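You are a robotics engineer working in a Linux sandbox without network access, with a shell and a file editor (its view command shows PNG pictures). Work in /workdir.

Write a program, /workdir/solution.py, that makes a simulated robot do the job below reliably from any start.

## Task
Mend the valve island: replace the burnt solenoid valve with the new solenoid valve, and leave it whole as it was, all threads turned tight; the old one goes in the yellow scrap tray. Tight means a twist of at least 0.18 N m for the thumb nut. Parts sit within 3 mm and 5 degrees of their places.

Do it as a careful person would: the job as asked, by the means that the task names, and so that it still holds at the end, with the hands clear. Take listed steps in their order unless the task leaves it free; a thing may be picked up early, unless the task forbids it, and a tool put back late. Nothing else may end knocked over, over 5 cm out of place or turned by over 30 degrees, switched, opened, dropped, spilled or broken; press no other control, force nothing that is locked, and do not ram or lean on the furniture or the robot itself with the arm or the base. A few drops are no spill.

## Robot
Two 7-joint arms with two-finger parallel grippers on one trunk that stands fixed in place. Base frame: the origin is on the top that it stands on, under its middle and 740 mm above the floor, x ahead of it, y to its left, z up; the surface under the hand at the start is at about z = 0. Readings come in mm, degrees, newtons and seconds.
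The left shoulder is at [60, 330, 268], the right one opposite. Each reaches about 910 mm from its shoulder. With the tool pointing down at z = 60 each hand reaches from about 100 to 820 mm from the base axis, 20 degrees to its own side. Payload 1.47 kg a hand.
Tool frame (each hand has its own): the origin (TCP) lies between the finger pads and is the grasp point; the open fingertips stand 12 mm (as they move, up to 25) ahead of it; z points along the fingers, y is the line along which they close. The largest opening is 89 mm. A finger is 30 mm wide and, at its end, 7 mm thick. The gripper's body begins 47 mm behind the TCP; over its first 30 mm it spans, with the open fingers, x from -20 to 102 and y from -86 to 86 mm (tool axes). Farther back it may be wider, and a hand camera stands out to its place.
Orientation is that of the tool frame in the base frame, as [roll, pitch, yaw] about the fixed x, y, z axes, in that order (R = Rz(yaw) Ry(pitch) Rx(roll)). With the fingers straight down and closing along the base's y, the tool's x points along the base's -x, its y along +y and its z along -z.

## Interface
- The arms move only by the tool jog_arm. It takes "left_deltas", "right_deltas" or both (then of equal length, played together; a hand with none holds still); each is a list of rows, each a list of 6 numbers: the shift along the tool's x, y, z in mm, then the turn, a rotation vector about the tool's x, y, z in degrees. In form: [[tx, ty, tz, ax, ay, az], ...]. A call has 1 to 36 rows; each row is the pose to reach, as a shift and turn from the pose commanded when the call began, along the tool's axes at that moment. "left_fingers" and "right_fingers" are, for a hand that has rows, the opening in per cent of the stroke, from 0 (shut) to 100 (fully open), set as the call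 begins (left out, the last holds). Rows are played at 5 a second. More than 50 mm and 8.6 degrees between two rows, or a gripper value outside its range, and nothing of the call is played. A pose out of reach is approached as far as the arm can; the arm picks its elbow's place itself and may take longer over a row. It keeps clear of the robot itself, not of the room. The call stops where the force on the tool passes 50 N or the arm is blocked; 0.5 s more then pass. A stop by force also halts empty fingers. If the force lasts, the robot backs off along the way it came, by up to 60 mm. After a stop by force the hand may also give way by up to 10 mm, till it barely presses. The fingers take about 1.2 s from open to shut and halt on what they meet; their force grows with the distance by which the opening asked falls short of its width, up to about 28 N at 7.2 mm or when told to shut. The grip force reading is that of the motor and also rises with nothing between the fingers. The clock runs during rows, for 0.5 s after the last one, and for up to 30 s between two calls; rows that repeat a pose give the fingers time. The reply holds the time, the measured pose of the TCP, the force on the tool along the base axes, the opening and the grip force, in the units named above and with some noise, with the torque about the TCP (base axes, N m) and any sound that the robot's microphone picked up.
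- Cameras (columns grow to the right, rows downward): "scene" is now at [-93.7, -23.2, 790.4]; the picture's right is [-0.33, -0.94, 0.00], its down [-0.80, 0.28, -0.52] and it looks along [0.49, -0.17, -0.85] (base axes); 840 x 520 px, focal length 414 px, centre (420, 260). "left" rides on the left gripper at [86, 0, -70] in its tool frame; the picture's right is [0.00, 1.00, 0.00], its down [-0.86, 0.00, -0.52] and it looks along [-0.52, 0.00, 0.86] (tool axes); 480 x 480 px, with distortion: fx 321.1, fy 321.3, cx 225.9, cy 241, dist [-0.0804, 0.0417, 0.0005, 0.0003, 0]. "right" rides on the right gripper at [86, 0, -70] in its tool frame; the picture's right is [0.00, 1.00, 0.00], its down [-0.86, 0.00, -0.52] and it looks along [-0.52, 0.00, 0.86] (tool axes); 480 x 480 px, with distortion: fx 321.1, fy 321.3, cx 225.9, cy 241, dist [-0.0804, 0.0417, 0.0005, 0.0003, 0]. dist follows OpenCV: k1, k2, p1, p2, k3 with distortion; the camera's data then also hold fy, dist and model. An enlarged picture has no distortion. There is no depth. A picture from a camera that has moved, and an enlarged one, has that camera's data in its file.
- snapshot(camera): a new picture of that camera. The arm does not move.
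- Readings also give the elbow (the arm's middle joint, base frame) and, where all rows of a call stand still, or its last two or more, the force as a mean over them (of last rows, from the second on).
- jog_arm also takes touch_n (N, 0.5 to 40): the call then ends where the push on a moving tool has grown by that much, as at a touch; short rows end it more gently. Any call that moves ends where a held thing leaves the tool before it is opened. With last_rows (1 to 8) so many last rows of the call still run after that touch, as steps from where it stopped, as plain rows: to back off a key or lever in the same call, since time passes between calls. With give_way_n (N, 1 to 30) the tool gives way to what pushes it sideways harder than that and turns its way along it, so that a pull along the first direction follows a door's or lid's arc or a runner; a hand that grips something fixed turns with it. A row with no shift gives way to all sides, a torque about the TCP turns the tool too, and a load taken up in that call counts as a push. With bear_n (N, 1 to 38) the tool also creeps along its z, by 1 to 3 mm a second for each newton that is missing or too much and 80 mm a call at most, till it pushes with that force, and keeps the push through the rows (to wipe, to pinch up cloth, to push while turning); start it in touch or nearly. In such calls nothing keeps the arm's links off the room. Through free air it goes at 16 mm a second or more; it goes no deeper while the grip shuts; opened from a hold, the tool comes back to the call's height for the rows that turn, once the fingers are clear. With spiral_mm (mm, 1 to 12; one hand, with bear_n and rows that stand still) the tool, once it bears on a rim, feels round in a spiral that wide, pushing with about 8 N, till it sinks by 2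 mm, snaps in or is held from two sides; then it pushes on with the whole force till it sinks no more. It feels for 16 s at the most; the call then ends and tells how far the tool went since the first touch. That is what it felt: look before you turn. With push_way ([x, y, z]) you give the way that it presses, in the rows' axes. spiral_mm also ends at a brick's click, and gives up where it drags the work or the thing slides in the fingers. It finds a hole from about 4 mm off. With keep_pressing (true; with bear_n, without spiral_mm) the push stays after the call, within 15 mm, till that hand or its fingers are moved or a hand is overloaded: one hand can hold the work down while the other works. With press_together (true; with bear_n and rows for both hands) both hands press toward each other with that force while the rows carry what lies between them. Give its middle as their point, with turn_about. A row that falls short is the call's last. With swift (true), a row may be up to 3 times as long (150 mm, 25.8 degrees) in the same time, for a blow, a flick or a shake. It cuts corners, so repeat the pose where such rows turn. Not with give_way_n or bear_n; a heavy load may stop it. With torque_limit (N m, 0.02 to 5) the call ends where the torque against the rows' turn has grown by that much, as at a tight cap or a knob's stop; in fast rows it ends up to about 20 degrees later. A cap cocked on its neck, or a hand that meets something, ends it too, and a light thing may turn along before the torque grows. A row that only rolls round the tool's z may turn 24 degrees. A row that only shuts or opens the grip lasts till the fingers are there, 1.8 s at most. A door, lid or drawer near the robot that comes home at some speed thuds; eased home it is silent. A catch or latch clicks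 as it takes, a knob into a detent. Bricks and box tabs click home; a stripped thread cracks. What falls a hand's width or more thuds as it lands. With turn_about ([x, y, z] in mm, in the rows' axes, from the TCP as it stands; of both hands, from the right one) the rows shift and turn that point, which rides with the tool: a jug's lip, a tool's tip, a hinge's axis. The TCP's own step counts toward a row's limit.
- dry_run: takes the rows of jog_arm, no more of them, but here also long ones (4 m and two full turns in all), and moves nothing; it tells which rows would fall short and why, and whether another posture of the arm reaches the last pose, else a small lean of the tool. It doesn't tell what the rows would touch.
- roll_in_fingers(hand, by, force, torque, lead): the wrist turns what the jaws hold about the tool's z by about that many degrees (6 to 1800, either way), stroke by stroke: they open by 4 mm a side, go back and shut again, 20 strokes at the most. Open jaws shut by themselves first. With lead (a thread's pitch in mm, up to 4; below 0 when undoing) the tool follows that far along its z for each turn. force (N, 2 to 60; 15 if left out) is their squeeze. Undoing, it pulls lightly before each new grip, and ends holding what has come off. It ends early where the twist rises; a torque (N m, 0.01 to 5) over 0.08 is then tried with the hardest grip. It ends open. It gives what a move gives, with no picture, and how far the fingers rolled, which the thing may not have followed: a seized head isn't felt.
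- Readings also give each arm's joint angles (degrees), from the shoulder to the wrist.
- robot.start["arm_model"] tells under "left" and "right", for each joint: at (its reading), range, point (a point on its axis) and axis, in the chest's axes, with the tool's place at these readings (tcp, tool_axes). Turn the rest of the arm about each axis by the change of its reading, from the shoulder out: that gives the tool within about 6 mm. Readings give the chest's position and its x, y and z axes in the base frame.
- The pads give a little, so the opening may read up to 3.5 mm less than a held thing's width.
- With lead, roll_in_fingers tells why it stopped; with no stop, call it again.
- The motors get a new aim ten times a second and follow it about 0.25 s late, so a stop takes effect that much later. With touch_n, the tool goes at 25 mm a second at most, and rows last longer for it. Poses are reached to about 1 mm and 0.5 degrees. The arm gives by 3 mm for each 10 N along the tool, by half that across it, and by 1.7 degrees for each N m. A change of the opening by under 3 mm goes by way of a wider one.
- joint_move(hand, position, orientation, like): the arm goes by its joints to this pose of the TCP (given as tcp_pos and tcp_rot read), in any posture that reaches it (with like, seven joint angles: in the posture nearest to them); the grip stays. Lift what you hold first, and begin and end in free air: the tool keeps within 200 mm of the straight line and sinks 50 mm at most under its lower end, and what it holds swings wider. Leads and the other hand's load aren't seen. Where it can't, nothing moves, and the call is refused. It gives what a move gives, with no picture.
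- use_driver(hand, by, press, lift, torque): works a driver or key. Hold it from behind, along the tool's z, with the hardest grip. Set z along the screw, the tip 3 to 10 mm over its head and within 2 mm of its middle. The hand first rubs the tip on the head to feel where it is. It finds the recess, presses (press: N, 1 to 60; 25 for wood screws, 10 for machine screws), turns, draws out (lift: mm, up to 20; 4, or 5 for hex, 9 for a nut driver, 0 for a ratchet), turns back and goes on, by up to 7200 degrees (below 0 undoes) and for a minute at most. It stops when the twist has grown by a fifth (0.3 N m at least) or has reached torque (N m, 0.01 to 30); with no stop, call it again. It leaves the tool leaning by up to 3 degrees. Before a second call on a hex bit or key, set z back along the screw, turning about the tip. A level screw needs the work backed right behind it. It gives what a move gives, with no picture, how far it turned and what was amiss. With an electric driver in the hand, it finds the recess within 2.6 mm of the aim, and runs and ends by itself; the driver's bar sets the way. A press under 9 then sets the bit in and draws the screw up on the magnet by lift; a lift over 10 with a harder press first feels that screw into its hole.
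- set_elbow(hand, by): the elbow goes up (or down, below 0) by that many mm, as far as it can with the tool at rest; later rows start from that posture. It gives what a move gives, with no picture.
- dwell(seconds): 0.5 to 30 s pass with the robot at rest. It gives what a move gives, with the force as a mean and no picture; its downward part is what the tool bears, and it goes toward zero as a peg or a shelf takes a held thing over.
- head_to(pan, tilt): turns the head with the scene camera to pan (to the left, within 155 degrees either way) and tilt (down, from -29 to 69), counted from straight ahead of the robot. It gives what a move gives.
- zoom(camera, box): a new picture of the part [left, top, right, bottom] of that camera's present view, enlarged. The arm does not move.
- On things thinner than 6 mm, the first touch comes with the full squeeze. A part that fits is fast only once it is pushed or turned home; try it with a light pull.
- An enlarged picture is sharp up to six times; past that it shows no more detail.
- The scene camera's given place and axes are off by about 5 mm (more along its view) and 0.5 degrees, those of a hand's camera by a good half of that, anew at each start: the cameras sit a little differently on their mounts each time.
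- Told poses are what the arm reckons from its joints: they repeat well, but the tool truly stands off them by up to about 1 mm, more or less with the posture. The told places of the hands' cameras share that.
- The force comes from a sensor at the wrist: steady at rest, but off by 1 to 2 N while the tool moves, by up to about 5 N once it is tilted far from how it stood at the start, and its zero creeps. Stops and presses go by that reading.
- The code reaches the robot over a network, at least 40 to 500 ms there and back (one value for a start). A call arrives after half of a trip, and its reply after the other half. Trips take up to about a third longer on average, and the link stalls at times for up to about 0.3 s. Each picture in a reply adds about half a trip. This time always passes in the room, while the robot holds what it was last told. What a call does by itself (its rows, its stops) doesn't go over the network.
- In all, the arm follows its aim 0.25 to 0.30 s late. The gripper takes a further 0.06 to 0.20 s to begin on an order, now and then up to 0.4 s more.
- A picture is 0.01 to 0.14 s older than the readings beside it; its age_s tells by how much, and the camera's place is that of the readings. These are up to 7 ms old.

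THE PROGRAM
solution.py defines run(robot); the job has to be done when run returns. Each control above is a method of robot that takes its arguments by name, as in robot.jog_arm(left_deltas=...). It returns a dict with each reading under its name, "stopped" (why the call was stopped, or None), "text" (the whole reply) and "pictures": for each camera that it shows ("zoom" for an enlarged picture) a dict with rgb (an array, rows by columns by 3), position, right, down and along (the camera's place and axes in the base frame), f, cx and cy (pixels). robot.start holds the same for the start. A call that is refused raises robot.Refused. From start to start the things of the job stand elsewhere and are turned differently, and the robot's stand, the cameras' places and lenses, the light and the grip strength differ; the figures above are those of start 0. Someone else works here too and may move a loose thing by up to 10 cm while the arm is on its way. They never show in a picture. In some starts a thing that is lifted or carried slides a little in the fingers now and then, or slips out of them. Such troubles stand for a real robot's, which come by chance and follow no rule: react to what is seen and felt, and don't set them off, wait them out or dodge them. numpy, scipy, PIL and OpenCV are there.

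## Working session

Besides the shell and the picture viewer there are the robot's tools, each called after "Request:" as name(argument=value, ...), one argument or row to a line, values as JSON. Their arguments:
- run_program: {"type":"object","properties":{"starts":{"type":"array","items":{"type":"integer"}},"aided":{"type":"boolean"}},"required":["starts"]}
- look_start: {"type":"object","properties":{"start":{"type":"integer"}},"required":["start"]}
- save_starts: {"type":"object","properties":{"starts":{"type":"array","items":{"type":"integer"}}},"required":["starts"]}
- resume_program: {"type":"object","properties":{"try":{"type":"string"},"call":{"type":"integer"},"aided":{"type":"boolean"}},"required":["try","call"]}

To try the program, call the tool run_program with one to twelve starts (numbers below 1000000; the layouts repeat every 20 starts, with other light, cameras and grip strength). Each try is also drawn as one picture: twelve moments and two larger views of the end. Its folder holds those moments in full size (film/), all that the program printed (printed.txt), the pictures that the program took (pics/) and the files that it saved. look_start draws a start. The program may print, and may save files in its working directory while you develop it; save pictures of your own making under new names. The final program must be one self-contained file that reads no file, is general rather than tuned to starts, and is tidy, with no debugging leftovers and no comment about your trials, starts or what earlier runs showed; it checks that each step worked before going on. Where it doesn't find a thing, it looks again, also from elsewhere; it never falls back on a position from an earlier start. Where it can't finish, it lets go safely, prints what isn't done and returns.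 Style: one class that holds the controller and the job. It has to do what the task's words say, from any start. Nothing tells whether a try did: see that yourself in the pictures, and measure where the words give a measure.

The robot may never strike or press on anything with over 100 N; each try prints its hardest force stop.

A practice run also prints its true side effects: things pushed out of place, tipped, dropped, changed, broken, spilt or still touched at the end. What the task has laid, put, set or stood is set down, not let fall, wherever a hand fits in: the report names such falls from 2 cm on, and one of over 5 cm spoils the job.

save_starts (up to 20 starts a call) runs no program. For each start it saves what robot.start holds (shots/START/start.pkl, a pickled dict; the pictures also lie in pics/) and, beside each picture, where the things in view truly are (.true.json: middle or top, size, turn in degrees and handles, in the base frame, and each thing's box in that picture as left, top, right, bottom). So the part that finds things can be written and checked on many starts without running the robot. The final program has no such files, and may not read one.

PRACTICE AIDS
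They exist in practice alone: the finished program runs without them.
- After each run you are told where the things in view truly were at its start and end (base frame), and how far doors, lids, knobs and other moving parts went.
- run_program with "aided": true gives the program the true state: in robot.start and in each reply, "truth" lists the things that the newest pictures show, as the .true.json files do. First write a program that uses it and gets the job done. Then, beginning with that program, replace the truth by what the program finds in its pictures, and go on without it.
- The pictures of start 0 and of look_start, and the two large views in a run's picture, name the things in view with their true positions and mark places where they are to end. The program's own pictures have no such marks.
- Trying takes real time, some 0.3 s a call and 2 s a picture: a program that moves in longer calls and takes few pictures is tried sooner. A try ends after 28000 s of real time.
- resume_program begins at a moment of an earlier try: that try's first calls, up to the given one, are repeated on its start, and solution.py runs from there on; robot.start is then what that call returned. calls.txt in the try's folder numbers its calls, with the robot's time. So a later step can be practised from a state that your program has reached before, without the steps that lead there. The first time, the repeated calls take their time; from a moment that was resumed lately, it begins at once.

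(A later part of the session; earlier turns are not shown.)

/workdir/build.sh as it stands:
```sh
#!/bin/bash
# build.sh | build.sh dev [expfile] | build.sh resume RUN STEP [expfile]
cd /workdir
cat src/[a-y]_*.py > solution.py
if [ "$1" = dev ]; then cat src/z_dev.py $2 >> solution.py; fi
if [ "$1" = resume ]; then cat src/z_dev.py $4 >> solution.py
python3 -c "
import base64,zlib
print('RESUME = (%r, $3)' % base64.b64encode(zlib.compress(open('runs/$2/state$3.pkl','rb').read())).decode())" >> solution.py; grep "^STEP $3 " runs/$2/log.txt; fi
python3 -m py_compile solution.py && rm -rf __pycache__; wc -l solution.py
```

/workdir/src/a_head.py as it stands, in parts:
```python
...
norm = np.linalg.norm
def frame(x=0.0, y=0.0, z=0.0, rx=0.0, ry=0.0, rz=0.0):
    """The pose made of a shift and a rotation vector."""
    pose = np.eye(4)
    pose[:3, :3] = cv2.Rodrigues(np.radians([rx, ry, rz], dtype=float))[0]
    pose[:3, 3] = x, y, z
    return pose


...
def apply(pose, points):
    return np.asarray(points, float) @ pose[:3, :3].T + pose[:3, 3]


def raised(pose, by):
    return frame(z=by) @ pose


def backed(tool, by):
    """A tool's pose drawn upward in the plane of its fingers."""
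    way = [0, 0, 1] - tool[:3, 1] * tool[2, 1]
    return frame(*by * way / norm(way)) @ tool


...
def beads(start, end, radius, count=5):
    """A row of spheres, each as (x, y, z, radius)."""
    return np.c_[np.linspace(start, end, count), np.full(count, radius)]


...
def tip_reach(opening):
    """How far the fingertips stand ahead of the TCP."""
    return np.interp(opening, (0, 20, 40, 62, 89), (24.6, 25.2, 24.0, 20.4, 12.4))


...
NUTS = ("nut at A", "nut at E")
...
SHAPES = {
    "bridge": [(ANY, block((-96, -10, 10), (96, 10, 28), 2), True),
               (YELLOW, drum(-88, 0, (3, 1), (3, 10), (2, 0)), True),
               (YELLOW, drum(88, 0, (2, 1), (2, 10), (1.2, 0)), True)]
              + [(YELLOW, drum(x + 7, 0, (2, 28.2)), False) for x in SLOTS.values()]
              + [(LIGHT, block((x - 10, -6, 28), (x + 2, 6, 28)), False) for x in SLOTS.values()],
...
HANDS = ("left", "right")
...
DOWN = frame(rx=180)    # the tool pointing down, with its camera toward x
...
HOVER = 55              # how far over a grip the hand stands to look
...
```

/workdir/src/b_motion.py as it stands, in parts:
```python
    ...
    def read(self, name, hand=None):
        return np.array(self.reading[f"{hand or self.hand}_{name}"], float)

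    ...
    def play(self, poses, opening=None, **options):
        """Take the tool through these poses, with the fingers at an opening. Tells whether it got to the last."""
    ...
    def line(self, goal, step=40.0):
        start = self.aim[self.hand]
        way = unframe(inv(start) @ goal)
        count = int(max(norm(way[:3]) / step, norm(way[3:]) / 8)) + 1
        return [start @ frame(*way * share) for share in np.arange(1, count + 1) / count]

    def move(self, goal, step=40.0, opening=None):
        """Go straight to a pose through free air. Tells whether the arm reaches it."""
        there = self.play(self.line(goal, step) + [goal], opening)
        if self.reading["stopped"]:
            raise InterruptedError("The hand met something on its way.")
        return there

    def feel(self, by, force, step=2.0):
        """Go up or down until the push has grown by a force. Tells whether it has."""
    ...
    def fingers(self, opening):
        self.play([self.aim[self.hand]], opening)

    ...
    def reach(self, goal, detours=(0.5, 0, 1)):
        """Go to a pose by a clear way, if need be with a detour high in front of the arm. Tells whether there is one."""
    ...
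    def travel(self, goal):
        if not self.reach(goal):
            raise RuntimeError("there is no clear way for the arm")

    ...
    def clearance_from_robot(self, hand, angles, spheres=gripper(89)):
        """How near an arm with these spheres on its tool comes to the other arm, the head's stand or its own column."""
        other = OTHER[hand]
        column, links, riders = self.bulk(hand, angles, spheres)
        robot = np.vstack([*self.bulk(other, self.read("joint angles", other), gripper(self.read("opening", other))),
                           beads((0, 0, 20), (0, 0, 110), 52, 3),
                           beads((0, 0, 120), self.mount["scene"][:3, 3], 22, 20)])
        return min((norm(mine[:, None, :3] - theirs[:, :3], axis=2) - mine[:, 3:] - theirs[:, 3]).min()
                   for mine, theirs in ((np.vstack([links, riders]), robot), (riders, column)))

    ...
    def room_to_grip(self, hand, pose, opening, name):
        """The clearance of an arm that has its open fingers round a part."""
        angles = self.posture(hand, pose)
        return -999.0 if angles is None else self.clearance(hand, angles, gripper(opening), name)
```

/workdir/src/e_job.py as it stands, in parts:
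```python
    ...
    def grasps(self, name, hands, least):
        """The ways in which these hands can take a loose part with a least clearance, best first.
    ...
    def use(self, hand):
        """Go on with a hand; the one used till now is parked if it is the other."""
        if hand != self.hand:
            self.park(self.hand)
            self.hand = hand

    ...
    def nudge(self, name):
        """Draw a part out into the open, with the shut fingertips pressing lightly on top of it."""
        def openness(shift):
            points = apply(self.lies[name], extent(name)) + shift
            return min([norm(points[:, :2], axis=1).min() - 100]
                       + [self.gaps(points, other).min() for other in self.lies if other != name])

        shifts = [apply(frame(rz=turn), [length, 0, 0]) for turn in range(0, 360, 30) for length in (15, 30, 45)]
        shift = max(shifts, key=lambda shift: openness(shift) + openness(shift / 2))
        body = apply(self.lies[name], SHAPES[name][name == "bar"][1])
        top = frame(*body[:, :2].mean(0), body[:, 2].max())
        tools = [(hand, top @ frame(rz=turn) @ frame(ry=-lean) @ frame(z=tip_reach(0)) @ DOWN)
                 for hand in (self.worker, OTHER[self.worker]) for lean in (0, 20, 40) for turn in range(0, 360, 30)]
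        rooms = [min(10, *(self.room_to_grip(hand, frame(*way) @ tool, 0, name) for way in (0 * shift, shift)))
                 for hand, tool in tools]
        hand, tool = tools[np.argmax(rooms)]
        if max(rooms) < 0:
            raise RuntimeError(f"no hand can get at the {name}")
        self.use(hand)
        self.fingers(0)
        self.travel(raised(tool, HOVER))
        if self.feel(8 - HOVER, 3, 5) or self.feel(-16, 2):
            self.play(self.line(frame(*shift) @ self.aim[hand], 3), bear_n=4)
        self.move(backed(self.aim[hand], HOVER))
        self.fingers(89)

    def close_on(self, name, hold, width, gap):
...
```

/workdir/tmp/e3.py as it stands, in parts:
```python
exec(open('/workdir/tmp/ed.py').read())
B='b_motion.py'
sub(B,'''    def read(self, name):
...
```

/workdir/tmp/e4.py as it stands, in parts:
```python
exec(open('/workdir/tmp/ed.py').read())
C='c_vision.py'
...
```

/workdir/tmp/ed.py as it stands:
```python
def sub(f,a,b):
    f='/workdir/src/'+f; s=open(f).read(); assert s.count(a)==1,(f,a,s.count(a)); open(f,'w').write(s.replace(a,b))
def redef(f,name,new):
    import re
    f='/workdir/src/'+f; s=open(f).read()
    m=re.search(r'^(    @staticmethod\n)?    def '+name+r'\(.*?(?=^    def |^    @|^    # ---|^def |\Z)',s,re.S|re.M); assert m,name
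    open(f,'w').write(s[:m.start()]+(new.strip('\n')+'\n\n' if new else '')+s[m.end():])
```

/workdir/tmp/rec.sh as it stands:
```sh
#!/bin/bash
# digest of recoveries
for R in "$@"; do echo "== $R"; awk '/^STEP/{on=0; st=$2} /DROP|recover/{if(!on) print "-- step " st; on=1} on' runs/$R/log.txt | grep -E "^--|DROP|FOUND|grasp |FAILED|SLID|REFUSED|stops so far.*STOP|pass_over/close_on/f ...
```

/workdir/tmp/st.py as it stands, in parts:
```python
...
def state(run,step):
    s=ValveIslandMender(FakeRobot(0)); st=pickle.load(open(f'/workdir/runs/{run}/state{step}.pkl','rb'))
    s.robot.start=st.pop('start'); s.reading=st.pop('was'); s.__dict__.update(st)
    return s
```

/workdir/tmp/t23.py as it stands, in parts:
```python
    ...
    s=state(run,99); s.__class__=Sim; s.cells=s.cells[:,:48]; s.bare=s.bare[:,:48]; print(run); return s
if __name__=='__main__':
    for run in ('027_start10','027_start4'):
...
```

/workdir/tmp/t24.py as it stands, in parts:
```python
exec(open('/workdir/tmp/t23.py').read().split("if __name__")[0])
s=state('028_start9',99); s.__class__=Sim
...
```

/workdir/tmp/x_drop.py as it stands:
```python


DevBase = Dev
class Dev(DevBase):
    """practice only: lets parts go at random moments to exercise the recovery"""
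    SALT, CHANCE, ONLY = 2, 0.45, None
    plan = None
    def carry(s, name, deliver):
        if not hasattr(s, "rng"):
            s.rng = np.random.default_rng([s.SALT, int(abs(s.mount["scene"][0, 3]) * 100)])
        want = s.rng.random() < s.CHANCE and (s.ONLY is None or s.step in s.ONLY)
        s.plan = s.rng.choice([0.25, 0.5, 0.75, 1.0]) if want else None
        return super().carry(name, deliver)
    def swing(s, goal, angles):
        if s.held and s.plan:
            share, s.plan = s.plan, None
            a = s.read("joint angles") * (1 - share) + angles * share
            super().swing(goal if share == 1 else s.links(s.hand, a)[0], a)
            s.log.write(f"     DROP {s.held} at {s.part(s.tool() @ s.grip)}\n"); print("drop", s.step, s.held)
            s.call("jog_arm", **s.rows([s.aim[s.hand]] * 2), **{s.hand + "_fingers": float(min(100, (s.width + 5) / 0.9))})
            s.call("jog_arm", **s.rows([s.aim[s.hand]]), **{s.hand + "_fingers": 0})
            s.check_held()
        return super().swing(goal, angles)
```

Request:
run_program(
  starts=[7],
  aided=true,
)

```text
start 7: the program ran to its end; ended at 183 s after 100 calls; force stops 0; side effects: none; picture: runs/031_start7/film.png
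truly, at the start (base frame, mm): clamp bar middle [368.0, -220.0, 69.0], turned -90.0 degrees; solenoid valve middle [380.0, -156.0, 50.0], turned -90.0 degrees; solenoid valve middle [380.0, -188.0, 50.0], turned -90.0 degrees; solenoid valve middle [380.0, -220.0, 50.0], turned -90.0 degrees; new solenoid valve middle [277.0, -83.0, 25.0], turned -32.0 degrees; solenoid valve middle [380.0, -284.0, 50.0], turned -90.0 degrees; thumb nut middle [368.0, -108.0, 72.0], turned -90.0 degrees; thumb nut middle [368.0, -332.0, 72.0], turned -90.0 degrees; contact bridge middle [397.0, -220.0, 78.0], turned -90.0 degrees; burnt solenoid valve middle [380.0, -252.0, 50.0], turned -90.0 degrees; yellow scrap tray top [390.0, -520.0, 4.0], turned -90.0 degrees; valve holder middle [390.0, 50.0, 8.0], turned -90.0 degrees; leaflet middle [629.0, -117.0, 133.0], turned -98.0 degrees; scrap tray middle [390.0, -520.0, 15.0], turned -90.0 degrees
truly, at the end (base frame, mm): clamp bar middle [368.0, -220.0, 69.0], turned -90.0 degrees; solenoid valve middle [380.0, -156.0, 50.0], turned -90.0 degrees; solenoid valve middle [380.0, -188.0, 50.0], turned -90.0 degrees; solenoid valve middle [380.0, -220.0, 50.0], turned -90.0 degrees; new solenoid valve middle [277.0, -83.0, 25.0], turned -32.0 degrees; solenoid valve middle [380.0, -284.0, 50.0], turned -90.0 degrees; thumb nut middle [368.0, -108.0, 72.0], turned -90.0 degrees; thumb nut middle [368.0, -332.0, 72.0], turned -90.0 degrees; contact bridge middle [397.0, -220.0, 78.0], turned -90.0 degrees; burnt solenoid valve middle [380.0, -252.0, 50.0], turned -90.0 degrees; yellow scrap tray top [390.0, -520.0, 4.0], turned -90.0 degrees
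r -115 0 0 ok to r 80 model -20 arm would meet the robot's body
r -115 0 -90 ok to r 120 model -18 arm would meet the robot's body
r -115 20 180 ok to r 90 model -23 arm would meet the robot's body
r -115 -20 0 ok to r 40 model -19 
r -115 35 180 ok to r 60 model -21 arm would meet the robot's body
r -60 0 0 ok to r 180 model None t 4, 7 at its end (1 is at the shoul
r -60 0 90 ok to r 120 model -18 arm would meet the robot's body
r -60 0 -90 ok to r 120 model -18 arm would meet the robot's body
r 0 0 0 ok to r 70 model -30 arm would meet the robot's body
r 0 0 90 ok to r 120 model -18 arm would meet the robot's body
r 0 20 180 ok to r 80 model -32 arm would meet the robot's body
r 0 -20 0 ok to r 40 model -19 
r 0 35 180 ok to r 40 model -37 
r 35 0 0 ok to r 70 model -30 arm would meet the robot's body
r 35 0 90 ok to r 120 model -18 arm would meet the robot's body
r 35 0 -90 ok to r 120 model -18 arm would meet the robot's body
r 35 -20 0 ok to r 40 model -20 
l 35 0 0 ok to r 70 model -30 arm would meet the robot's body
l 35 0 -90 ok to r 120 model -17 arm would meet the robot's body
l 35 20 180 ok to r 80 model -32 arm would meet the robot's body
l 35 -20 0 ok to r 40 model -19 
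l 35 35 180 ok to r 40 model -36 
l 90 0 90 ok to r 180 model None arm would meet the robot's body
l 90 0 -90 ok to r 180 model None arm would meet the robot's body
```

```bash
cd /workdir && ls runs/031_start7/film | head -20; python3 -c "
import cv2,glob
f=sorted(glob.glob('runs/031_start7/film/*'))
ims=[cv2.imread(f[i]) for i in (2,6)]
print(ims[0].shape)
import numpy as np
cv2.imwrite('tmp/a.png',np.hstack(ims))"; ls runs/029_start8/v0[7-9]*.pkl | tr '\n' ' '
```

```text
00_0s.png
01_17s.png
02_30s.png
03_50s.png
04_67s.png
05_79s.png
06_94s.png
07_107s.png
08_122s.png
09_148s.png
10_169s.png
11_183s.png
(400, 640, 3)
runs/029_start8/v075.pkl runs/029_start8/v084.pkl runs/029_start8/v085.pkl runs/029_start8/v087.pkl runs/029_start8/v089.pkl 
```

View /workdir/tmp/a.png

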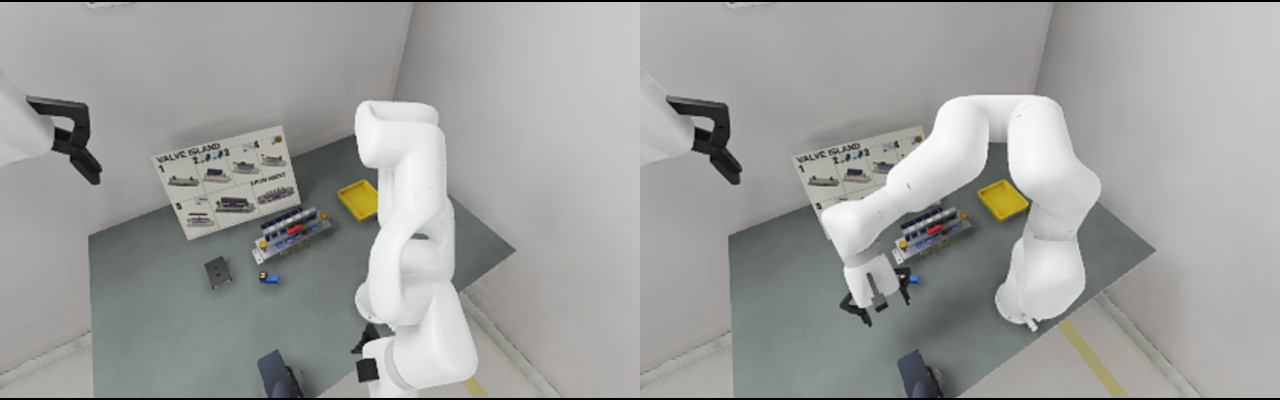

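```bash
cd /workdir && cat tmp/pv.py | head -20; grep -E "look (right|left) \[0, 0, 480" runs/029_start8/log.txt runs/029_start6/log.txt | tail -8 | cut -c1-120
```

```text
# pv.py RUN n n n ... : montage of recorded views (overlay if there is one)
import sys,os
exec(open('/workdir/tmp/vt.py').read())
run=sys.argv[1]; ims=[]
for n in sys.argv[2:]:
    if ':' in n: run,n=n.split(':')
    f=f'/workdir/runs/{run}/f{int(n):03d}.jpg'
    if os.path.exists(f): im=cv2.imread(f)
    else:
        p=pickle.load(open(f'/workdir/runs/{run}/v{int(n):03d}.pkl','rb')); im=cv2.imdecode(p['rgb'],1)[:,:,::-1].copy(); cv2.putText(im,n,(5,20),0,.6,(0,0,255),2)
    k=480/max(im.shape[:2]); ims.append(cv2.resize(im,None,fx=k,fy=k,interpolation=cv2.INTER_AREA))
sheet(ims,min(4,len(ims)),float(os.environ.get('S',.8)))
runs/029_start6/log.txt:#25 survey/look right [0, 0, 480, 480]
runs/029_start6/log.txt:#27 survey/look right [0, 0, 480, 480]
runs/029_start6/log.txt:#32 pull_out/grip_seated/close_on/note_held/look right [0, 0, 480, 480]
runs/029_start6/log.txt:#35 pull_out/regard/look right [0, 0, 480, 480]
runs/029_start6/log.txt:#44 recover/search/recognise/look right [0, 0, 480, 480]
runs/029_start6/log.txt:#57 pick/close_on/note_held/look right [0, 0, 480, 480]
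runs/029_start6/log.txt:#62 put_aside/set_down/regard/look right [0, 0, 480, 480]
runs/029_start6/log.txt:#102 recover/search/recognise/look right [0, 0, 480, 480]
```

```bash
cd /workdir && python3 tmp/pv.py 029_start6 102 029_start8:84 85 89
```

```text
(no output)
```

View /workdir/tmp/a.png

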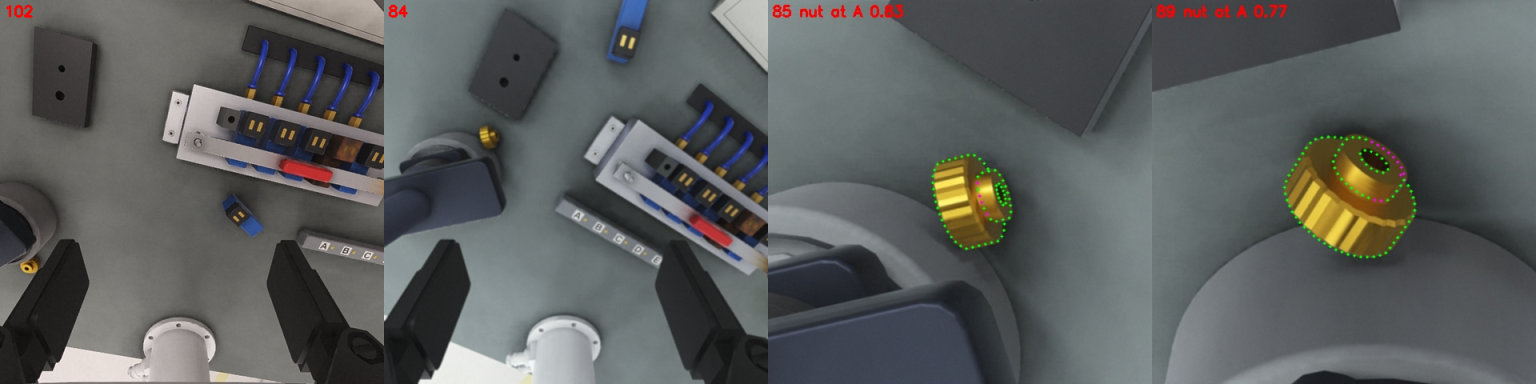

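```bash
cd /workdir && cat > tmp/e1.py <<'EOF'
exec(open('/workdir/tmp/ed.py').read())
sub('e_job.py','for lean in (0, 20, 40) for turn','for lean in (0, -25, 25) for turn')
sub('e_job.py','''        top = frame(*body[:, :2].mean(0), body[:, 2].max())
''','''        top = frame(*body[:, :2].mean(0) + 4 * shift[:2] / norm(shift), body[:, 2].max())
''')
sub('b_motion.py','beads((0, 0, 20), (0, 0, 110), 52, 3)','beads((0, 0, 25), (0, 0, 115), 47, 3)')
EOF
python3 tmp/e1.py; cat > tmp/t25.py <<'EOF'
exec(open('/workdir/tmp/t23.py').read().split("if __name__")[0])
for run,name in (('029_start6',NUTS[0]),('029_start8',NUTS[0])):
    s=state(run,99); s.__class__=Sim
    print(run,[ (g[0],g[1][:3,2].round(2)) for g in itertools.islice(s.grasps(name,HANDS,0),3)])
    body = apply(s.lies[name], SHAPES[name][name == "bar"][1]); c=body[:, :2].mean(0); c=c+4*c/norm(c)
    for lean in (0,-25,-35,25):
        tools=[frame(*c, body[:, 2].max(), rz=turn) @ frame(ry=-lean) @ frame(z=tip_reach(0)) @ DOWN for turn in range(0,360,30)]
        print(lean,[(round(s.room_to_grip('right',t,0,name)),round(s.room_to_grip('right',raised(t,55),0,name))) for t in tools if s.room_to_grip('right',t,0,name)>-20])
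    try: s.nudge(name)
    except Exception as e: print(repr(e))
EOF
python3 tmp/t25.py
```

```text
029_start6 [('right', array([-0.  , -0.87, -0.5 ])), ('right', array([-0.  , -0.87, -0.5 ])), ('right', array([-0.  , -0.97, -0.26]))]
0 [(-11, -2), (-17, -2), (-13, -2), (-11, -2), (-11, -2), (-11, -2), (-13, -2)]
-25 [(-4, 7), (18, 19), (16, 18), (18, 19), (16, -999), (1, 10)]
-35 [(-17, -7), (5, 9), (20, 21), (18, 20), (19, 21), (18, -999), (11, -999)]
25 [(-13, -4), (-4, 6)]
RuntimeError('there is no clear way for the arm')
029_start8 [('right', array([ 0.  , -0.97,  0.26])), ('right', array([ 0.  , -0.97,  0.26])), ('right', array([ 0.  , -0.87,  0.5 ]))]
0 []
-25 [(5, 7), (6, 8), (5, 7), (1, 9), (-13, -4), (8, 8)]
-35 [(6, 9), (8, 10), (6, 9), (-3, -1), (-2, 10)]
25 [(-13, -4)]
    swing right [-250.  -45.  102.] lean 25 h 45
    move right [-250.  -45.   55.] lean 25 h 45
    move right [-250.  -45.   44.] lean 25 h 45
    move right [-238.   -2.   44.] lean 25 h 45
    move right [-238.   -2.   99.] lean 25 h 45
```

```bash
cd /workdir && cat > tmp/e1.py <<'EOF'
exec(open('/workdir/tmp/ed.py').read())
sub('e_job.py','''        rooms = [min(10, *(self.room_to_grip(hand, frame(*way) @ tool, 0, name) for way in (0 * shift, shift)))
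                 for hand, tool in tools]
        hand, tool = tools[np.argmax(rooms)]
        if max(rooms) < 0:
            raise RuntimeError(f"no hand can get at the {name}")
        self.use(hand)
        self.fingers(0)
        self.travel(raised(tool, HOVER))
        if self.feel(8 - HOVER, 3, 5) or self.feel(-16, 2):
            self.play(self.line(frame(*shift) @ self.aim[hand], 3), bear_n=4)
        self.move(backed(self.aim[hand], HOVER))
        self.fingers(89)
''','''        rooms = [min(10, *(self.room_to_grip(hand, frame(*way) @ tool, 0, name) for way in (0 * shift, shift)))
                 for hand, tool in tools]
        for room, (hand, tool) in sorted(zip(rooms, tools), key=lambda entry: -entry[0]):
            if room > 0:
                self.use(hand)
                self.fingers(0)
                if self.reach(backed(tool, HOVER)):
                    if self.feel(8 - HOVER, 3, 5) or self.feel(-16, 2):
                        self.play(self.line(frame(*shift) @ self.aim[hand], 3), bear_n=4)
                    self.move(backed(self.aim[hand], HOVER))
                    return self.fingers(89)
        raise RuntimeError(f"no hand can get at the {name}")
''')
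EOF
python3 tmp/e1.py; python3 tmp/t25.py | grep -v "^-\?[0-9]* \["; ./build.sh dev
```

```text
029_start6 [('right', array([-0.  , -0.87, -0.5 ])), ('right', array([-0.  , -0.87, -0.5 ])), ('right', array([-0.  , -0.97, -0.26]))]
    move right [-214. -181.  260.] lean 35 h -147
    move right [-214. -181.  340.] lean 35 h -147
    swing right [-293. -252.  135.] lean 25 h -75
    move right [-293. -252.  102.] lean 25 h -75
RuntimeError('no hand can get at the nut at A')
029_start8 [('right', array([ 0.  , -0.97,  0.26])), ('right', array([ 0.  , -0.97,  0.26])), ('right', array([ 0.  , -0.87,  0.5 ]))]
    swing right [-250.  -45.  102.] lean 25 h 45
    move right [-250.  -45.   55.] lean 25 h 45
    move right [-250.  -45.   44.] lean 25 h 45
    move right [-238.   -2.   44.] lean 25 h 45
    move right [-238.   -2.   99.] lean 25 h 45
1552 solution.py
```

Request:
run_program(
  starts=[105,113,114,115,116,117,118,119,120,121],
  aided=true,
)

```text
start 105: the simulator could not run this start; take another

start 113: the program ran to its end; ended at 618 s after 285 calls; force stops 0; side effects: none; picture: runs/032_start113/film.png
truly, at the start (base frame, mm): clamp bar middle [345.0, -178.0, 69.0], turned -45.0 degrees; solenoid valve middle [308.0, -124.0, 50.0], turned -45.0 degrees; solenoid valve middle [331.0, -147.0, 50.0], turned -45.0 degrees; solenoid valve middle [354.0, -170.0, 50.0], turned -45.0 degrees; new solenoid valve middle [245.0, -219.0, 25.0], turned 150.0 degrees; solenoid valve middle [399.0, -215.0, 50.0], turned -45.0 degrees; thumb nut middle [266.0, -99.0, 72.0], turned -45.0 degrees; thumb nut middle [424.0, -257.0, 72.0], turned -45.0 degrees; contact bridge middle [366.0, -158.0, 78.0], turned -45.0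 degrees; burnt solenoid valve middle [376.0, -192.0, 50.0], turned -45.0 degrees; yellow scrap tray top [573.0, -375.0, 4.0], turned -45.0 degrees; leaflet middle [463.0, 75.0, 133.0], turned -49.0 degrees; scrap tray middle [573.0, -375.0, 15.0], turned -45.0 degrees; valve holder middle [170.0, 28.0, 8.0], turned -45.0 degrees
truly, at the end (base frame, mm): clamp bar middle [345.0, -178.0, 69.0], turned -45.0 degrees; solenoid valve middle [308.0, -124.0, 50.0], turned -45.0 degrees; solenoid valve middle [331.0, -147.0, 50.0], turned -45.0 degrees; solenoid valve middle [354.0, -170.0, 50.0], turned -45.0 degrees; new solenoid valve middle [376.0, -192.0, 50.0], turned -45.0 degrees; solenoid valve middle [399.0, -215.0, 50.0], turned -45.0 degrees; thumb nut middle [266.0, -99.0, 72.0], turned -55.0 degrees; thumb nut middle [424.0, -257.0, 72.0], turned 36.0 degrees; contact bridge middle [366.0, -158.0, 79.0], turned -45.0 degrees; burnt solenoid valve middle [573.0, -375.0, 29.0], turned 135.0 degrees; yellow scrap tray top [573.0, -375.0, 4.0], turned -45.0 degrees; leaflet middle [463.0, 75.0, 133.0], turned -49.0 degrees; valve holder middle [170.0, 28.0, 8.0], turned -45.0 degrees; scrap tray middle [573.0, -375.0, 15.0], turned -45.0 degrees

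start 114: the program ran to its end; ended at 672 s after 282 calls; force stops 0; side effects: none; picture: runs/032_start114/film.png
truly, at the start (base frame, mm): clamp bar middle [345.0, -178.0, 69.0], turned -45.0 degrees; solenoid valve middle [308.0, -125.0, 50.0], turned -45.0 degrees; solenoid valve middle [331.0, -147.0, 50.0], turned -45.0 degrees; solenoid valve middle [354.0, -170.0, 50.0], turned -45.0 degrees; new solenoid valve middle [309.0, 20.0, 25.0], turned -27.0 degrees; solenoid valve middle [399.0, -215.0, 50.0], turned -45.0 degrees; thumb nut middle [266.0, -99.0, 72.0], turned -45.0 degrees; thumb nut middle [424.0, -257.0, 72.0], turned -45.0 degrees; contact bridge middle [366.0, -158.0, 78.0], turned -45.0 degrees; burnt solenoid valve middle [376.0, -192.0, 50.0], turned -45.0 degrees; yellow scrap tray top [573.0, -375.0, 4.0], turned -45.0 degrees; leaflet middle [574.0, -28.0, 133.0], turned -48.0 degrees; scrap tray middle [573.0, -375.0, 15.0], turned -45.0 degrees; valve holder middle [170.0, 28.0, 8.0], turned -45.0 degrees
truly, at the end (base frame, mm): clamp bar middle [346.0, -178.0, 69.0], turned -45.0 degrees; solenoid valve middle [308.0, -125.0, 50.0], turned -45.0 degrees; solenoid valve middle [331.0, -147.0, 50.0], turned -45.0 degrees; solenoid valve middle [354.0, -170.0, 50.0], turned -45.0 degrees; new solenoid valve middle [376.0, -192.0, 50.0], turned -45.0 degrees; solenoid valve middle [399.0, -215.0, 50.0], turned -45.0 degrees; thumb nut middle [266.0, -99.0, 72.0], turned -54.0 degrees; thumb nut middle [424.0, -257.0, 72.0], turned 37.0 degrees; contact bridge middle [366.0, -158.0, 79.0], turned -45.0 degrees; burnt solenoid valve middle [574.0, -375.0, 29.0], turned 135.0 degrees; yellow scrap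 tray top [573.0, -375.0, 4.0], turned -45.0 degrees; leaflet middle [574.0, -28.0, 133.0], turned -48.0 degrees; valve holder middle [170.0, 28.0, 8.0], turned -45.0 degrees; scrap tray middle [573.0, -375.0, 15.0], turned -45.0 degrees

start 115: the program ran to its end; ended at 661 s after 311 calls; force stops 0; side effects: none; picture: runs/032_start115/film.png
truly, at the start (base frame, mm): clamp bar middle [345.0, -178.0, 69.0], turned -45.0 degrees; solenoid valve middle [308.0, -125.0, 50.0], turned -45.0 degrees; solenoid valve middle [331.0, -147.0, 50.0], turned -45.0 degrees; solenoid valve middle [354.0, -170.0, 50.0], turned -45.0 degrees; new solenoid valve middle [284.0, 122.0, 25.0], turned 29.0 degrees; solenoid valve middle [399.0, -215.0, 50.0], turned -45.0 degrees; thumb nut middle [266.0, -99.0, 72.0], turned -45.0 degrees; thumb nut middle [424.0, -257.0, 72.0], turned -45.0 degrees; contact bridge middle [366.0, -158.0, 78.0], turned -45.0 degrees; burnt solenoid valve middle [376.0, -192.0, 50.0], turned -45.0 degrees; yellow scrap tray top [573.0, -375.0, 4.0], turned -45.0 degrees; leaflet middle [589.0, -59.0, 133.0], turned -38.0 degrees; scrap tray middle [573.0, -375.0, 15.0], turned -45.0 degrees; valve holder middle [170.0, 28.0, 8.0], turned -45.0 degrees
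truly, at the end (base frame, mm): clamp bar middle [346.0, -178.0, 69.0], turned -45.0 degrees; solenoid valve middle [308.0, -125.0, 50.0], turned -45.0 degrees; solenoid valve middle [331.0, -147.0, 50.0], turned -45.0 degrees; solenoid valve middle [354.0, -170.0, 50.0], turned -45.0 degrees; new solenoid valve middle [376.0, -192.0, 50.0], turned -45.0 degrees; solenoid valve middle [399.0, -215.0, 50.0], turned -45.0 degrees; thumb nut middle [266.0, -99.0, 72.0], turned -55.0 degrees; thumb nut middle [424.0, -257.0, 72.0], turned 22.0 degrees; contact bridge middle [366.0, -158.0, 78.0], turned -45.0 degrees; burnt solenoid valve middle [573.0, -374.0, 29.0], turned 135.0 degrees; yellow scrap tray top [573.0, -375.0, 4.0], turned -45.0 degrees; leaflet middle [589.0, -59.0, 133.0], turned -38.0 degrees; valve holder middle [170.0, 28.0, 8.0], turned -45.0 degrees; scrap tray middle [573.0, -375.0, 15.0], turned -45.0 degrees
The nut at E slipped out of the fingers.

start 116: the program ran to its end; ended at 658 s after 284 calls; force stops 0; side effects: none; picture: runs/032_start116/film.png
truly, at the start (base frame, mm): clamp bar middle [345.0, -107.0, 69.0], turned -45.0 degrees; solenoid valve middle [308.0, -54.0, 50.0], turned -45.0 degrees; solenoid valve middle [331.0, -76.0, 50.0], turned -45.0 degrees; solenoid valve middle [354.0, -99.0, 50.0], turned -45.0 degrees; new solenoid valve middle [201.0, -62.0, 25.0], turned -116.0 degrees; solenoid valve middle [399.0, -144.0, 50.0], turned -45.0 degrees; thumb nut middle [266.0, -28.0, 72.0], turned -45.0 degrees; thumb nut middle [424.0, -187.0, 72.0], turned -45.0 degrees; contact bridge middle [366.0, -87.0, 78.0], turned -45.0 degrees; burnt solenoid valve middle [376.0, -122.0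, 50.0], turned -45.0 degrees; yellow scrap tray top [573.0, -304.0, 4.0], turned -45.0 degrees; valve holder middle [170.0, 99.0, 8.0], turned -45.0 degrees; leaflet middle [599.0, 12.0, 133.0], turned -44.0 degrees; scrap tray middle [573.0, -304.0, 15.0], turned -45.0 degrees
truly, at the end (base frame, mm): clamp bar middle [346.0, -107.0, 69.0], turned -45.0 degrees; solenoid valve middle [308.0, -54.0, 50.0], turned -45.0 degrees; solenoid valve middle [331.0, -76.0, 50.0], turned -45.0 degrees; solenoid valve middle [354.0, -99.0, 50.0], turned -45.0 degrees; new solenoid valve middle [376.0, -121.0, 50.0], turned -45.0 degrees; solenoid valve middle [399.0, -144.0, 50.0], turned -45.0 degrees; thumb nut middle [266.0, -28.0, 72.0], turned -62.0 degrees; thumb nut middle [424.0, -187.0, 72.0], turned -65.0 degrees; contact bridge middle [366.0, -87.0, 78.0], turned -45.0 degrees; burnt solenoid valve middle [574.0, -305.0, 29.0], turned 135.0 degrees; yellow scrap tray top [573.0, -304.0, 4.0], turned -45.0 degrees; leaflet middle [599.0, 12.0, 133.0], turned -44.0 degrees; valve holder middle [170.0, 99.0, 8.0], turned -45.0 degrees; scrap tray middle [573.0, -304.0, 15.0], turned -45.0 degrees

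start 117: the program ran to its end; ended at 655 s after 306 calls; force stops 0; side effects: none; picture: runs/032_start117/film.png
truly, at the start (base frame, mm): clamp bar middle [345.0, -108.0, 69.0], turned -45.0 degrees; solenoid valve middle [308.0, -54.0, 50.0], turned -45.0 degrees; solenoid valve middle [331.0, -76.0, 50.0], turned -45.0 degrees; solenoid valve middle [354.0, -99.0, 50.0], turned -45.0 degrees; new solenoid valve middle [230.0, 38.0, 25.0], turned -61.0 degrees; solenoid valve middle [399.0, -144.0, 50.0], turned -45.0 degrees; thumb nut middle [266.0, -28.0, 72.0], turned -45.0 degrees; thumb nut middle [424.0, -187.0, 72.0], turned -45.0 degrees; contact bridge middle [366.0, -87.0, 78.0], turned -45.0 degrees; burnt solenoid valve middle [376.0, -122.0, 50.0], turned -45.0 degrees; yellow scrap tray top [573.0, -304.0, 4.0], turned -45.0 degrees; scrap tray middle [573.0, -304.0, 15.0], turned -45.0 degrees; leaflet middle [560.0, 57.0, 133.0], turned -40.0 degrees; valve holder middle [170.0, 99.0, 8.0], turned -45.0 degrees
truly, at the end (base frame, mm): clamp bar middle [345.0, -106.0, 69.0], turned -45.0 degrees; solenoid valve middle [308.0, -54.0, 50.0], turned -45.0 degrees; solenoid valve middle [331.0, -76.0, 50.0], turned -45.0 degrees; solenoid valve middle [354.0, -99.0, 50.0], turned -45.0 degrees; new solenoid valve middle [376.0, -122.0, 50.0], turned -45.0 degrees; solenoid valve middle [399.0, -144.0, 50.0], turned -45.0 degrees; thumb nut middle [266.0, -28.0, 72.0], turned -49.0 degrees; thumb nut middle [424.0, -187.0, 72.0], turned -67.0 degrees; contact bridge middle [366.0, -87.0, 78.0], turned -45.0 degrees; burnt solenoid valve middle [573.0, -305.0, 29.0], turned -45.0 degrees; yellow scrap tray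 top [573.0, -304.0, 4.0], turned -45.0 degrees; leaflet middle [560.0, 57.0, 133.0], turned -40.0 degrees; valve holder middle [170.0, 99.0, 8.0], turned -45.0 degrees; scrap tray middle [573.0, -304.0, 15.0], turned -45.0 degrees
The nut at A slipped out of the fingers.

start 118: the program ran to its end; ended at 620 s after 287 calls; force stops 0; side effects: none; picture: runs/032_start118/film.png
truly, at the start (base frame, mm): clamp bar middle [310.0, -143.0, 69.0], turned -45.0 degrees; solenoid valve middle [273.0, -89.0, 50.0], turned -45.0 degrees; solenoid valve middle [296.0, -112.0, 50.0], turned -45.0 degrees; solenoid valve middle [318.0, -134.0, 50.0], turned -45.0 degrees; new solenoid valve middle [128.0, 185.0, 25.0], turned -113.0 degrees; solenoid valve middle [363.0, -180.0, 50.0], turned -45.0 degrees; thumb nut middle [231.0, -64.0, 72.0], turned -45.0 degrees; thumb nut middle [389.0, -222.0, 72.0], turned -45.0 degrees; contact bridge middle [330.0, -122.0, 78.0], turned -45.0 degrees; burnt solenoid valve middle [341.0, -157.0, 50.0], turned -45.0 degrees; yellow scrap tray top [537.0, -339.0, 4.0], turned -45.0 degrees; leaflet middle [498.0, 52.0, 133.0], turned -50.0 degrees; scrap tray middle [537.0, -339.0, 15.0], turned -45.0 degrees; valve holder middle [134.0, 64.0, 8.0], turned -45.0 degrees
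truly, at the end (base frame, mm): clamp bar middle [309.0, -142.0, 69.0], turned -45.0 degrees; solenoid valve middle [273.0, -89.0, 50.0], turned -45.0 degrees; solenoid valve middle [296.0, -112.0, 50.0], turned -45.0 degrees; solenoid valve middle [318.0, -134.0, 50.0], turned -45.0 degrees; new solenoid valve middle [341.0, -157.0, 50.0], turned -45.0 degrees; solenoid valve middle [363.0, -180.0, 50.0], turned -45.0 degrees; thumb nut middle [231.0, -64.0, 72.0], turned -61.0 degrees; thumb nut middle [389.0, -222.0, 72.0], turned -21.0 degrees; contact bridge middle [330.0, -122.0, 78.0], turned -45.0 degrees; burnt solenoid valve middle [537.0, -339.0, 29.0], turned 135.0 degrees; yellow scrap tray top [537.0, -339.0, 4.0], turned -45.0 degrees; leaflet middle [498.0, 52.0, 133.0], turned -50.0 degrees; valve holder middle [134.0, 64.0, 8.0], turned -45.0 degrees; scrap tray middle [537.0, -339.0, 15.0], turned -45.0 degrees

start 119: the program ran to its end; ended at 589 s after 285 calls; force stops 0; side effects: none; picture: runs/032_start119/film.png
truly, at the start (base frame, mm): clamp bar middle [345.0, -178.0, 69.0], turned -45.0 degrees; solenoid valve middle [308.0, -125.0, 50.0], turned -45.0 degrees; solenoid valve middle [331.0, -147.0, 50.0], turned -45.0 degrees; solenoid valve middle [354.0, -170.0, 50.0], turned -45.0 degrees; new solenoid valve middle [273.0, 162.0, 25.0], turned 56.0 degrees; solenoid valve middle [399.0, -215.0, 50.0], turned -45.0 degrees; thumb nut middle [266.0, -99.0, 72.0], turned -45.0 degrees; thumb nut middle [424.0, -257.0, 72.0], turned -45.0 degrees; contact bridge middle [366.0, -158.0, 78.0], turned -45.0 degrees; burnt solenoid valve middle [376.0, -192.0, 50.0], turned -45.0 degrees; yellow scrap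 tray top [573.0, -375.0, 4.0], turned -45.0 degrees; leaflet middle [597.0, -60.0, 133.0], turned -50.0 degrees; scrap tray middle [573.0, -375.0, 15.0], turned -45.0 degrees; valve holder middle [170.0, 28.0, 8.0], turned -45.0 degrees
truly, at the end (base frame, mm): clamp bar middle [345.0, -178.0, 69.0], turned -45.0 degrees; solenoid valve middle [308.0, -125.0, 50.0], turned -45.0 degrees; solenoid valve middle [331.0, -147.0, 50.0], turned -45.0 degrees; solenoid valve middle [354.0, -170.0, 50.0], turned -45.0 degrees; new solenoid valve middle [376.0, -192.0, 50.0], turned -45.0 degrees; solenoid valve middle [399.0, -215.0, 50.0], turned -45.0 degrees; thumb nut middle [266.0, -99.0, 72.0], turned -54.0 degrees; thumb nut middle [424.0, -257.0, 72.0], turned 37.0 degrees; contact bridge middle [366.0, -158.0, 78.0], turned -45.0 degrees; burnt solenoid valve middle [572.0, -374.0, 29.0], turned 135.0 degrees; yellow scrap tray top [573.0, -375.0, 4.0], turned -45.0 degrees; leaflet middle [597.0, -60.0, 133.0], turned -50.0 degrees; valve holder middle [170.0, 28.0, 8.0], turned -45.0 degrees; scrap tray middle [573.0, -375.0, 15.0], turned -45.0 degrees

start 120: the program ran to its end; ended at 645 s after 287 calls; force stops 0; side effects: none; picture: runs/032_start120/film.png
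truly, at the start (base frame, mm): clamp bar middle [310.0, -143.0, 69.0], turned -45.0 degrees; solenoid valve middle [273.0, -89.0, 50.0], turned -45.0 degrees; solenoid valve middle [296.0, -112.0, 50.0], turned -45.0 degrees; solenoid valve middle [318.0, -134.0, 50.0], turned -45.0 degrees; new solenoid valve middle [271.0, 51.0, 25.0], turned -10.0 degrees; solenoid valve middle [363.0, -180.0, 50.0], turned -45.0 degrees; thumb nut middle [231.0, -64.0, 72.0], turned -45.0 degrees; thumb nut middle [389.0, -222.0, 72.0], turned -45.0 degrees; contact bridge middle [330.0, -122.0, 78.0], turned -45.0 degrees; burnt solenoid valve middle [341.0, -157.0, 50.0], turned -45.0 degrees; yellow scrap tray top [537.0, -340.0, 4.0], turned -45.0 degrees; leaflet middle [485.0, 79.0, 133.0], turned -44.0 degrees; scrap tray middle [537.0, -340.0, 15.0], turned -45.0 degrees
truly, at the end (base frame, mm): clamp bar middle [309.0, -143.0, 69.0], turned -45.0 degrees; solenoid valve middle [273.0, -89.0, 50.0], turned -45.0 degrees; solenoid valve middle [296.0, -112.0, 50.0], turned -45.0 degrees; solenoid valve middle [318.0, -134.0, 50.0], turned -45.0 degrees; new solenoid valve middle [341.0, -157.0, 50.0], turned -45.0 degrees; solenoid valve middle [363.0, -180.0, 50.0], turned -45.0 degrees; thumb nut middle [231.0, -64.0, 72.0], turned -53.0 degrees; thumb nut middle [389.0, -222.0, 72.0], turned -23.0 degrees; contact bridge middle [330.0, -123.0, 78.0], turned -45.0 degrees; burnt solenoid valve middle [537.0, -340.0, 29.0], turned 135.0 degrees; yellow scrap tray top [537.0, -340.0, 4.0], turned -45.0 degrees; leaflet middle [485.0, 79.0, 133.0], turned -44.0 degrees; valve holder middle [134.0, 64.0, 8.0], turned -45.0 degrees; scrap tray middle [537.0, -340.0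, 15.0], turned -45.0 degrees

start 121: the program ran to its end; ended at 587 s after 283 calls; force stops 0; side effects: none; picture: runs/032_start121/film.png
truly, at the start (base frame, mm): clamp bar middle [345.0, -178.0, 69.0], turned -45.0 degrees; solenoid valve middle [308.0, -125.0, 50.0], turned -45.0 degrees; solenoid valve middle [331.0, -147.0, 50.0], turned -45.0 degrees; solenoid valve middle [354.0, -170.0, 50.0], turned -45.0 degrees; new solenoid valve middle [267.0, 17.0, 25.0], turned -132.0 degrees; solenoid valve middle [399.0, -215.0, 50.0], turned -45.0 degrees; thumb nut middle [266.0, -99.0, 72.0], turned -45.0 degrees; thumb nut middle [424.0, -257.0, 72.0], turned -45.0 degrees; contact bridge middle [366.0, -158.0, 78.0], turned -45.0 degrees; burnt solenoid valve middle [376.0, -192.0, 50.0], turned -45.0 degrees; yellow scrap tray top [573.0, -375.0, 4.0], turned -45.0 degrees; scrap tray middle [573.0, -375.0, 15.0], turned -45.0 degrees; leaflet middle [488.0, 59.0, 133.0], turned -40.0 degrees; valve holder middle [170.0, 28.0, 8.0], turned -45.0 degrees
truly, at the end (base frame, mm): clamp bar middle [345.0, -177.0, 69.0], turned -45.0 degrees; solenoid valve middle [308.0, -125.0, 50.0], turned -45.0 degrees; solenoid valve middle [331.0, -147.0, 50.0], turned -45.0 degrees; solenoid valve middle [354.0, -170.0, 50.0], turned -45.0 degrees; new solenoid valve middle [376.0, -192.0, 50.0], turned -45.0 degrees; solenoid valve middle [399.0, -215.0, 50.0], turned -45.0 degrees; thumb nut middle [266.0, -99.0, 72.0], turned -54.0 degrees; thumb nut middle [424.0, -257.0, 72.0], turned 37.0 degrees; contact bridge middle [366.0, -158.0, 78.0], turned -45.0 degrees; burnt solenoid valve middle [573.0, -375.0, 29.0], turned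 135.0 degrees; yellow scrap tray top [573.0, -375.0, 4.0], turned -45.0 degrees; leaflet middle [488.0, 59.0, 133.0], turned -40.0 degrees; valve holder middle [170.0, 28.0, 8.0], turned -45.0 degrees; scrap tray middle [573.0, -375.0, 15.0], turned -45.0 degrees
```

```bash
cd /workdir; tmp/rec.sh 032_start115 032_start117; for r in runs/032_start*; do echo "$r $(grep -cE 'spiral' $r/log.txt) spiral; $(grep -E "limit': 0.(25|42)" $r/log.txt | sed -E "s/.*limit': ([0-9.]+).*Tz([^ ]*) .*(STOP[0-9]+)?.*yaw \[([^]]*)\].*/\1:\2:\4/" | tr '\n' ' ')"; done; grep -h -B12 -m1 "recover" runs/032_start115/log.txt runs/032_start117/log.txt | cut -c1-210 | grep -v wind_back
```

```text
== 032_start115
-- step 3
 ident3 nut at A 0.87 err[0.1 -0.4 0.3] truetilt0
 FOUND nut at E [111.9 0.1 70.8] z[0. 0.01 1. ]
== 032_start117
-- step 2
 ident3 nut at A 0.87 err[0.4 -0.3 -0.2] truetilt0
 FOUND nut at A [-111.8 -0.2 70.3] z[0. 0. 1.]
runs/032_start113 0 spiral; 0.25:-0.18:-45.0 0.42:-0.03:-55.0 0.25:-0.02:46.0 0.42:-0.07:36.0 
runs/032_start114 0 spiral; 0.25:-0.22:-46.0 0.42:-0.02:-54.0 0.25:-0.21:44.0 0.42:-0.03:37.0 
runs/032_start115 0 spiral; 0.25:-0.18:-47.0 0.42:-0.08:-55.0 0.25:-0.07:30.0 0.42:-0.04:22.0 
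runs/032_start116 0 spiral; 0.25:0.02:-56.0 0.42:-0.02:-62.0 0.25:-0.19:-57.0 0.42:0.0:-65.0 
runs/032_start117 0 spiral; 0.25:-0.17:-39.0 0.42:0.0:-49.0 0.25:-0.16:-59.0 0.42:0.04:-67.0 
runs/032_start118 0 spiral; 0.25:0.07:-54.0 0.42:-0.08:-61.0 0.25:-0.17:-11.0 0.42:-0.07:-21.0 
runs/032_start119 0 spiral; 0.25:-0.14:-44.0 0.42:-0.06:-54.0 0.25:-0.22:41.0 0.42:-0.06:37.0 
runs/032_start120 1 spiral; 0.25:-0.12:-44.0 0.42:-0.08:-53.0 0.25:-0.16:-15.0 0.42:-0.02:-23.0 
runs/032_start121 0 spiral; 0.25:-0.19:-45.0 0.42:-0.05:-54.0 0.25:-0.06:47.0 0.42:-0.08:37.0 
#98 t205 unscrew/stroke r {'torque_limit': 1.5, 'fingers': 0} [111.6   0.2  97.8] h172.1 t0.1 F[0.3 0.6 1.7] Tz0.03 op25.2  yaw [24.0] grip 28.4
#100 t213 unscrew/stroke r {'torque_limit': 1.5, 'fingers': 0} [111.8   0.3  97.9] h172.3 t0.2 F[-0.3 -0.   1.1] Tz0.0 op25.2  yaw [-84.0] grip 28.0
#102 t220 unscrew/stroke r {'torque_limit': 1.5, 'fingers': 0} [111.5   0.3  98.2] h172.5 t0.2 F[-0.   0.4  1.2] Tz-0.03 op25.9  yaw [169.0] grip 27.6
#104 t228 unscrew/stroke r {'torque_limit': 1.5, 'fingers': 0} [112.2   0.3  97.2] h172.3 t0.0 F[ 0.4 -0.1  0.9] Tz0.01 op23.9  yaw [60.0] grip 27.8
#105 t230 unscrew/weigh r  [112.1   0.4 100.9] h172.3 t0.0 F[ 0.1 -0.1  0.3] Tz0.0 op23.9 
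#106 t231 unscrew/feel r {'touch_n': 8} [111.9  -0.1 116.6] h172.3 t0.0 F[0.6 0.  0.8] Tz0.0 op14.8 
#107 unscrew/note_held/look right [154, 238, 295, 379]
     pose nut at A 0.04 d[-0.3  0.1  0.8 -0.  -0.1  0. ] at [112.1  -0.2  89.4] x[-0.99  0.13  0.  ] z[ 0. -0.  1.] err[ 0.3 -0.8 18.9] truetilt0
#108 t232 unscrew/move r  [111.7  -0.3 116.4] h172.3 t0.0 F[ 0.9 -0.1  1.8] Tz0.0 op0.0 held[ 0.  1. 18.] tilt0 stopped in row 1 (right hand): the held thing left the tool; the commanded pose is now the measure
#109 t234 recover/fingers r {'fingers': 36.22} [111.7  -0.4 116.4] h172.3 t0.0 F[ 0.6 -0.4  1.2] Tz0.0 op32.0 
--
#61 t107 unscrew/stroke r {'torque_limit': 1.5, 'fingers': 0} [-112.    -0.2   97.8] h-123.0 t0.1 F[0.3 0.1 0.3] Tz-0.02 op25.9  yaw [-125.0] grip 27.8
#63 t115 unscrew/stroke r {'torque_limit': 1.5, 'fingers': 0} [-112.1   -0.4   98.1] h-122.8 t0.2 F[0.7 0.  0.9] Tz0.01 op25.9  yaw [147.0] grip 27.9
#65 t123 unscrew/stroke r {'torque_limit': 1.5, 'fingers': 0} [-112.    -0.1   97.6] h-122.9 t0.0 F[0.2 0.2 0.4] Tz-0.03 op25.9  yaw [59.0] grip 28.3
#67 t131 unscrew/stroke r {'torque_limit': 1.5, 'fingers': 0} [-112.    -0.    98.5] h-123.2 t0.1 F[-0.1 -0.4  0.3] Tz0.01 op25.7  yaw [-29.0] grip 28.3
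#68 t132 unscrew/weigh r  [-111.7    0.1  101. ] h-123.2 t0.1 F[0.1 0.1 0.1] Tz0.0 op25.7 
#69 t134 unscrew/feel r {'touch_n': 8} [-111.8    0.3  116.9] h-123.2 t0.1 F[ 0.3  0.1 -0.2] Tz0.0 op25.7 
#70 unscrew/note_held/look right [142, 247, 293, 398]
     pose nut at A 0.79 d[-1.1 -0.3  0.1 -0.   1.5  0. ] at [-111.5    1.5   89. ] x[-0.55 -0.84 -0.03] z[-0.01 -0.02  1.  ] err[ 0.7  1.1 -1.5] truetilt0
#71 t135 unscrew/move r  [-112.3    0.1  129.1] h-123.2 t0.1 F[0.1 0.3 0.6] Tz0.0 op5.5 held[-0. -0. 31.] tilt0 
#72 t137 recover/fingers r {'fingers': 36.22} [-112.2    0.   129.1] h-123.2 t0.1 F[0.1 0.1 0.5] Tz0.0 op31.9 
```

```bash
cd /workdir && sed -i 's/SALT, CHANCE, ONLY = 2, 0.45, None/SALT, CHANCE, ONLY = 3, 0.4, None/' tmp/x_drop.py && ./build.sh dev tmp/x_drop.py; grep -lE "pick/search" runs/0{19,20,22,24,25,28,32}_*/log.txt
```

```text
1575 solution.py
runs/019_start8/log.txt
```

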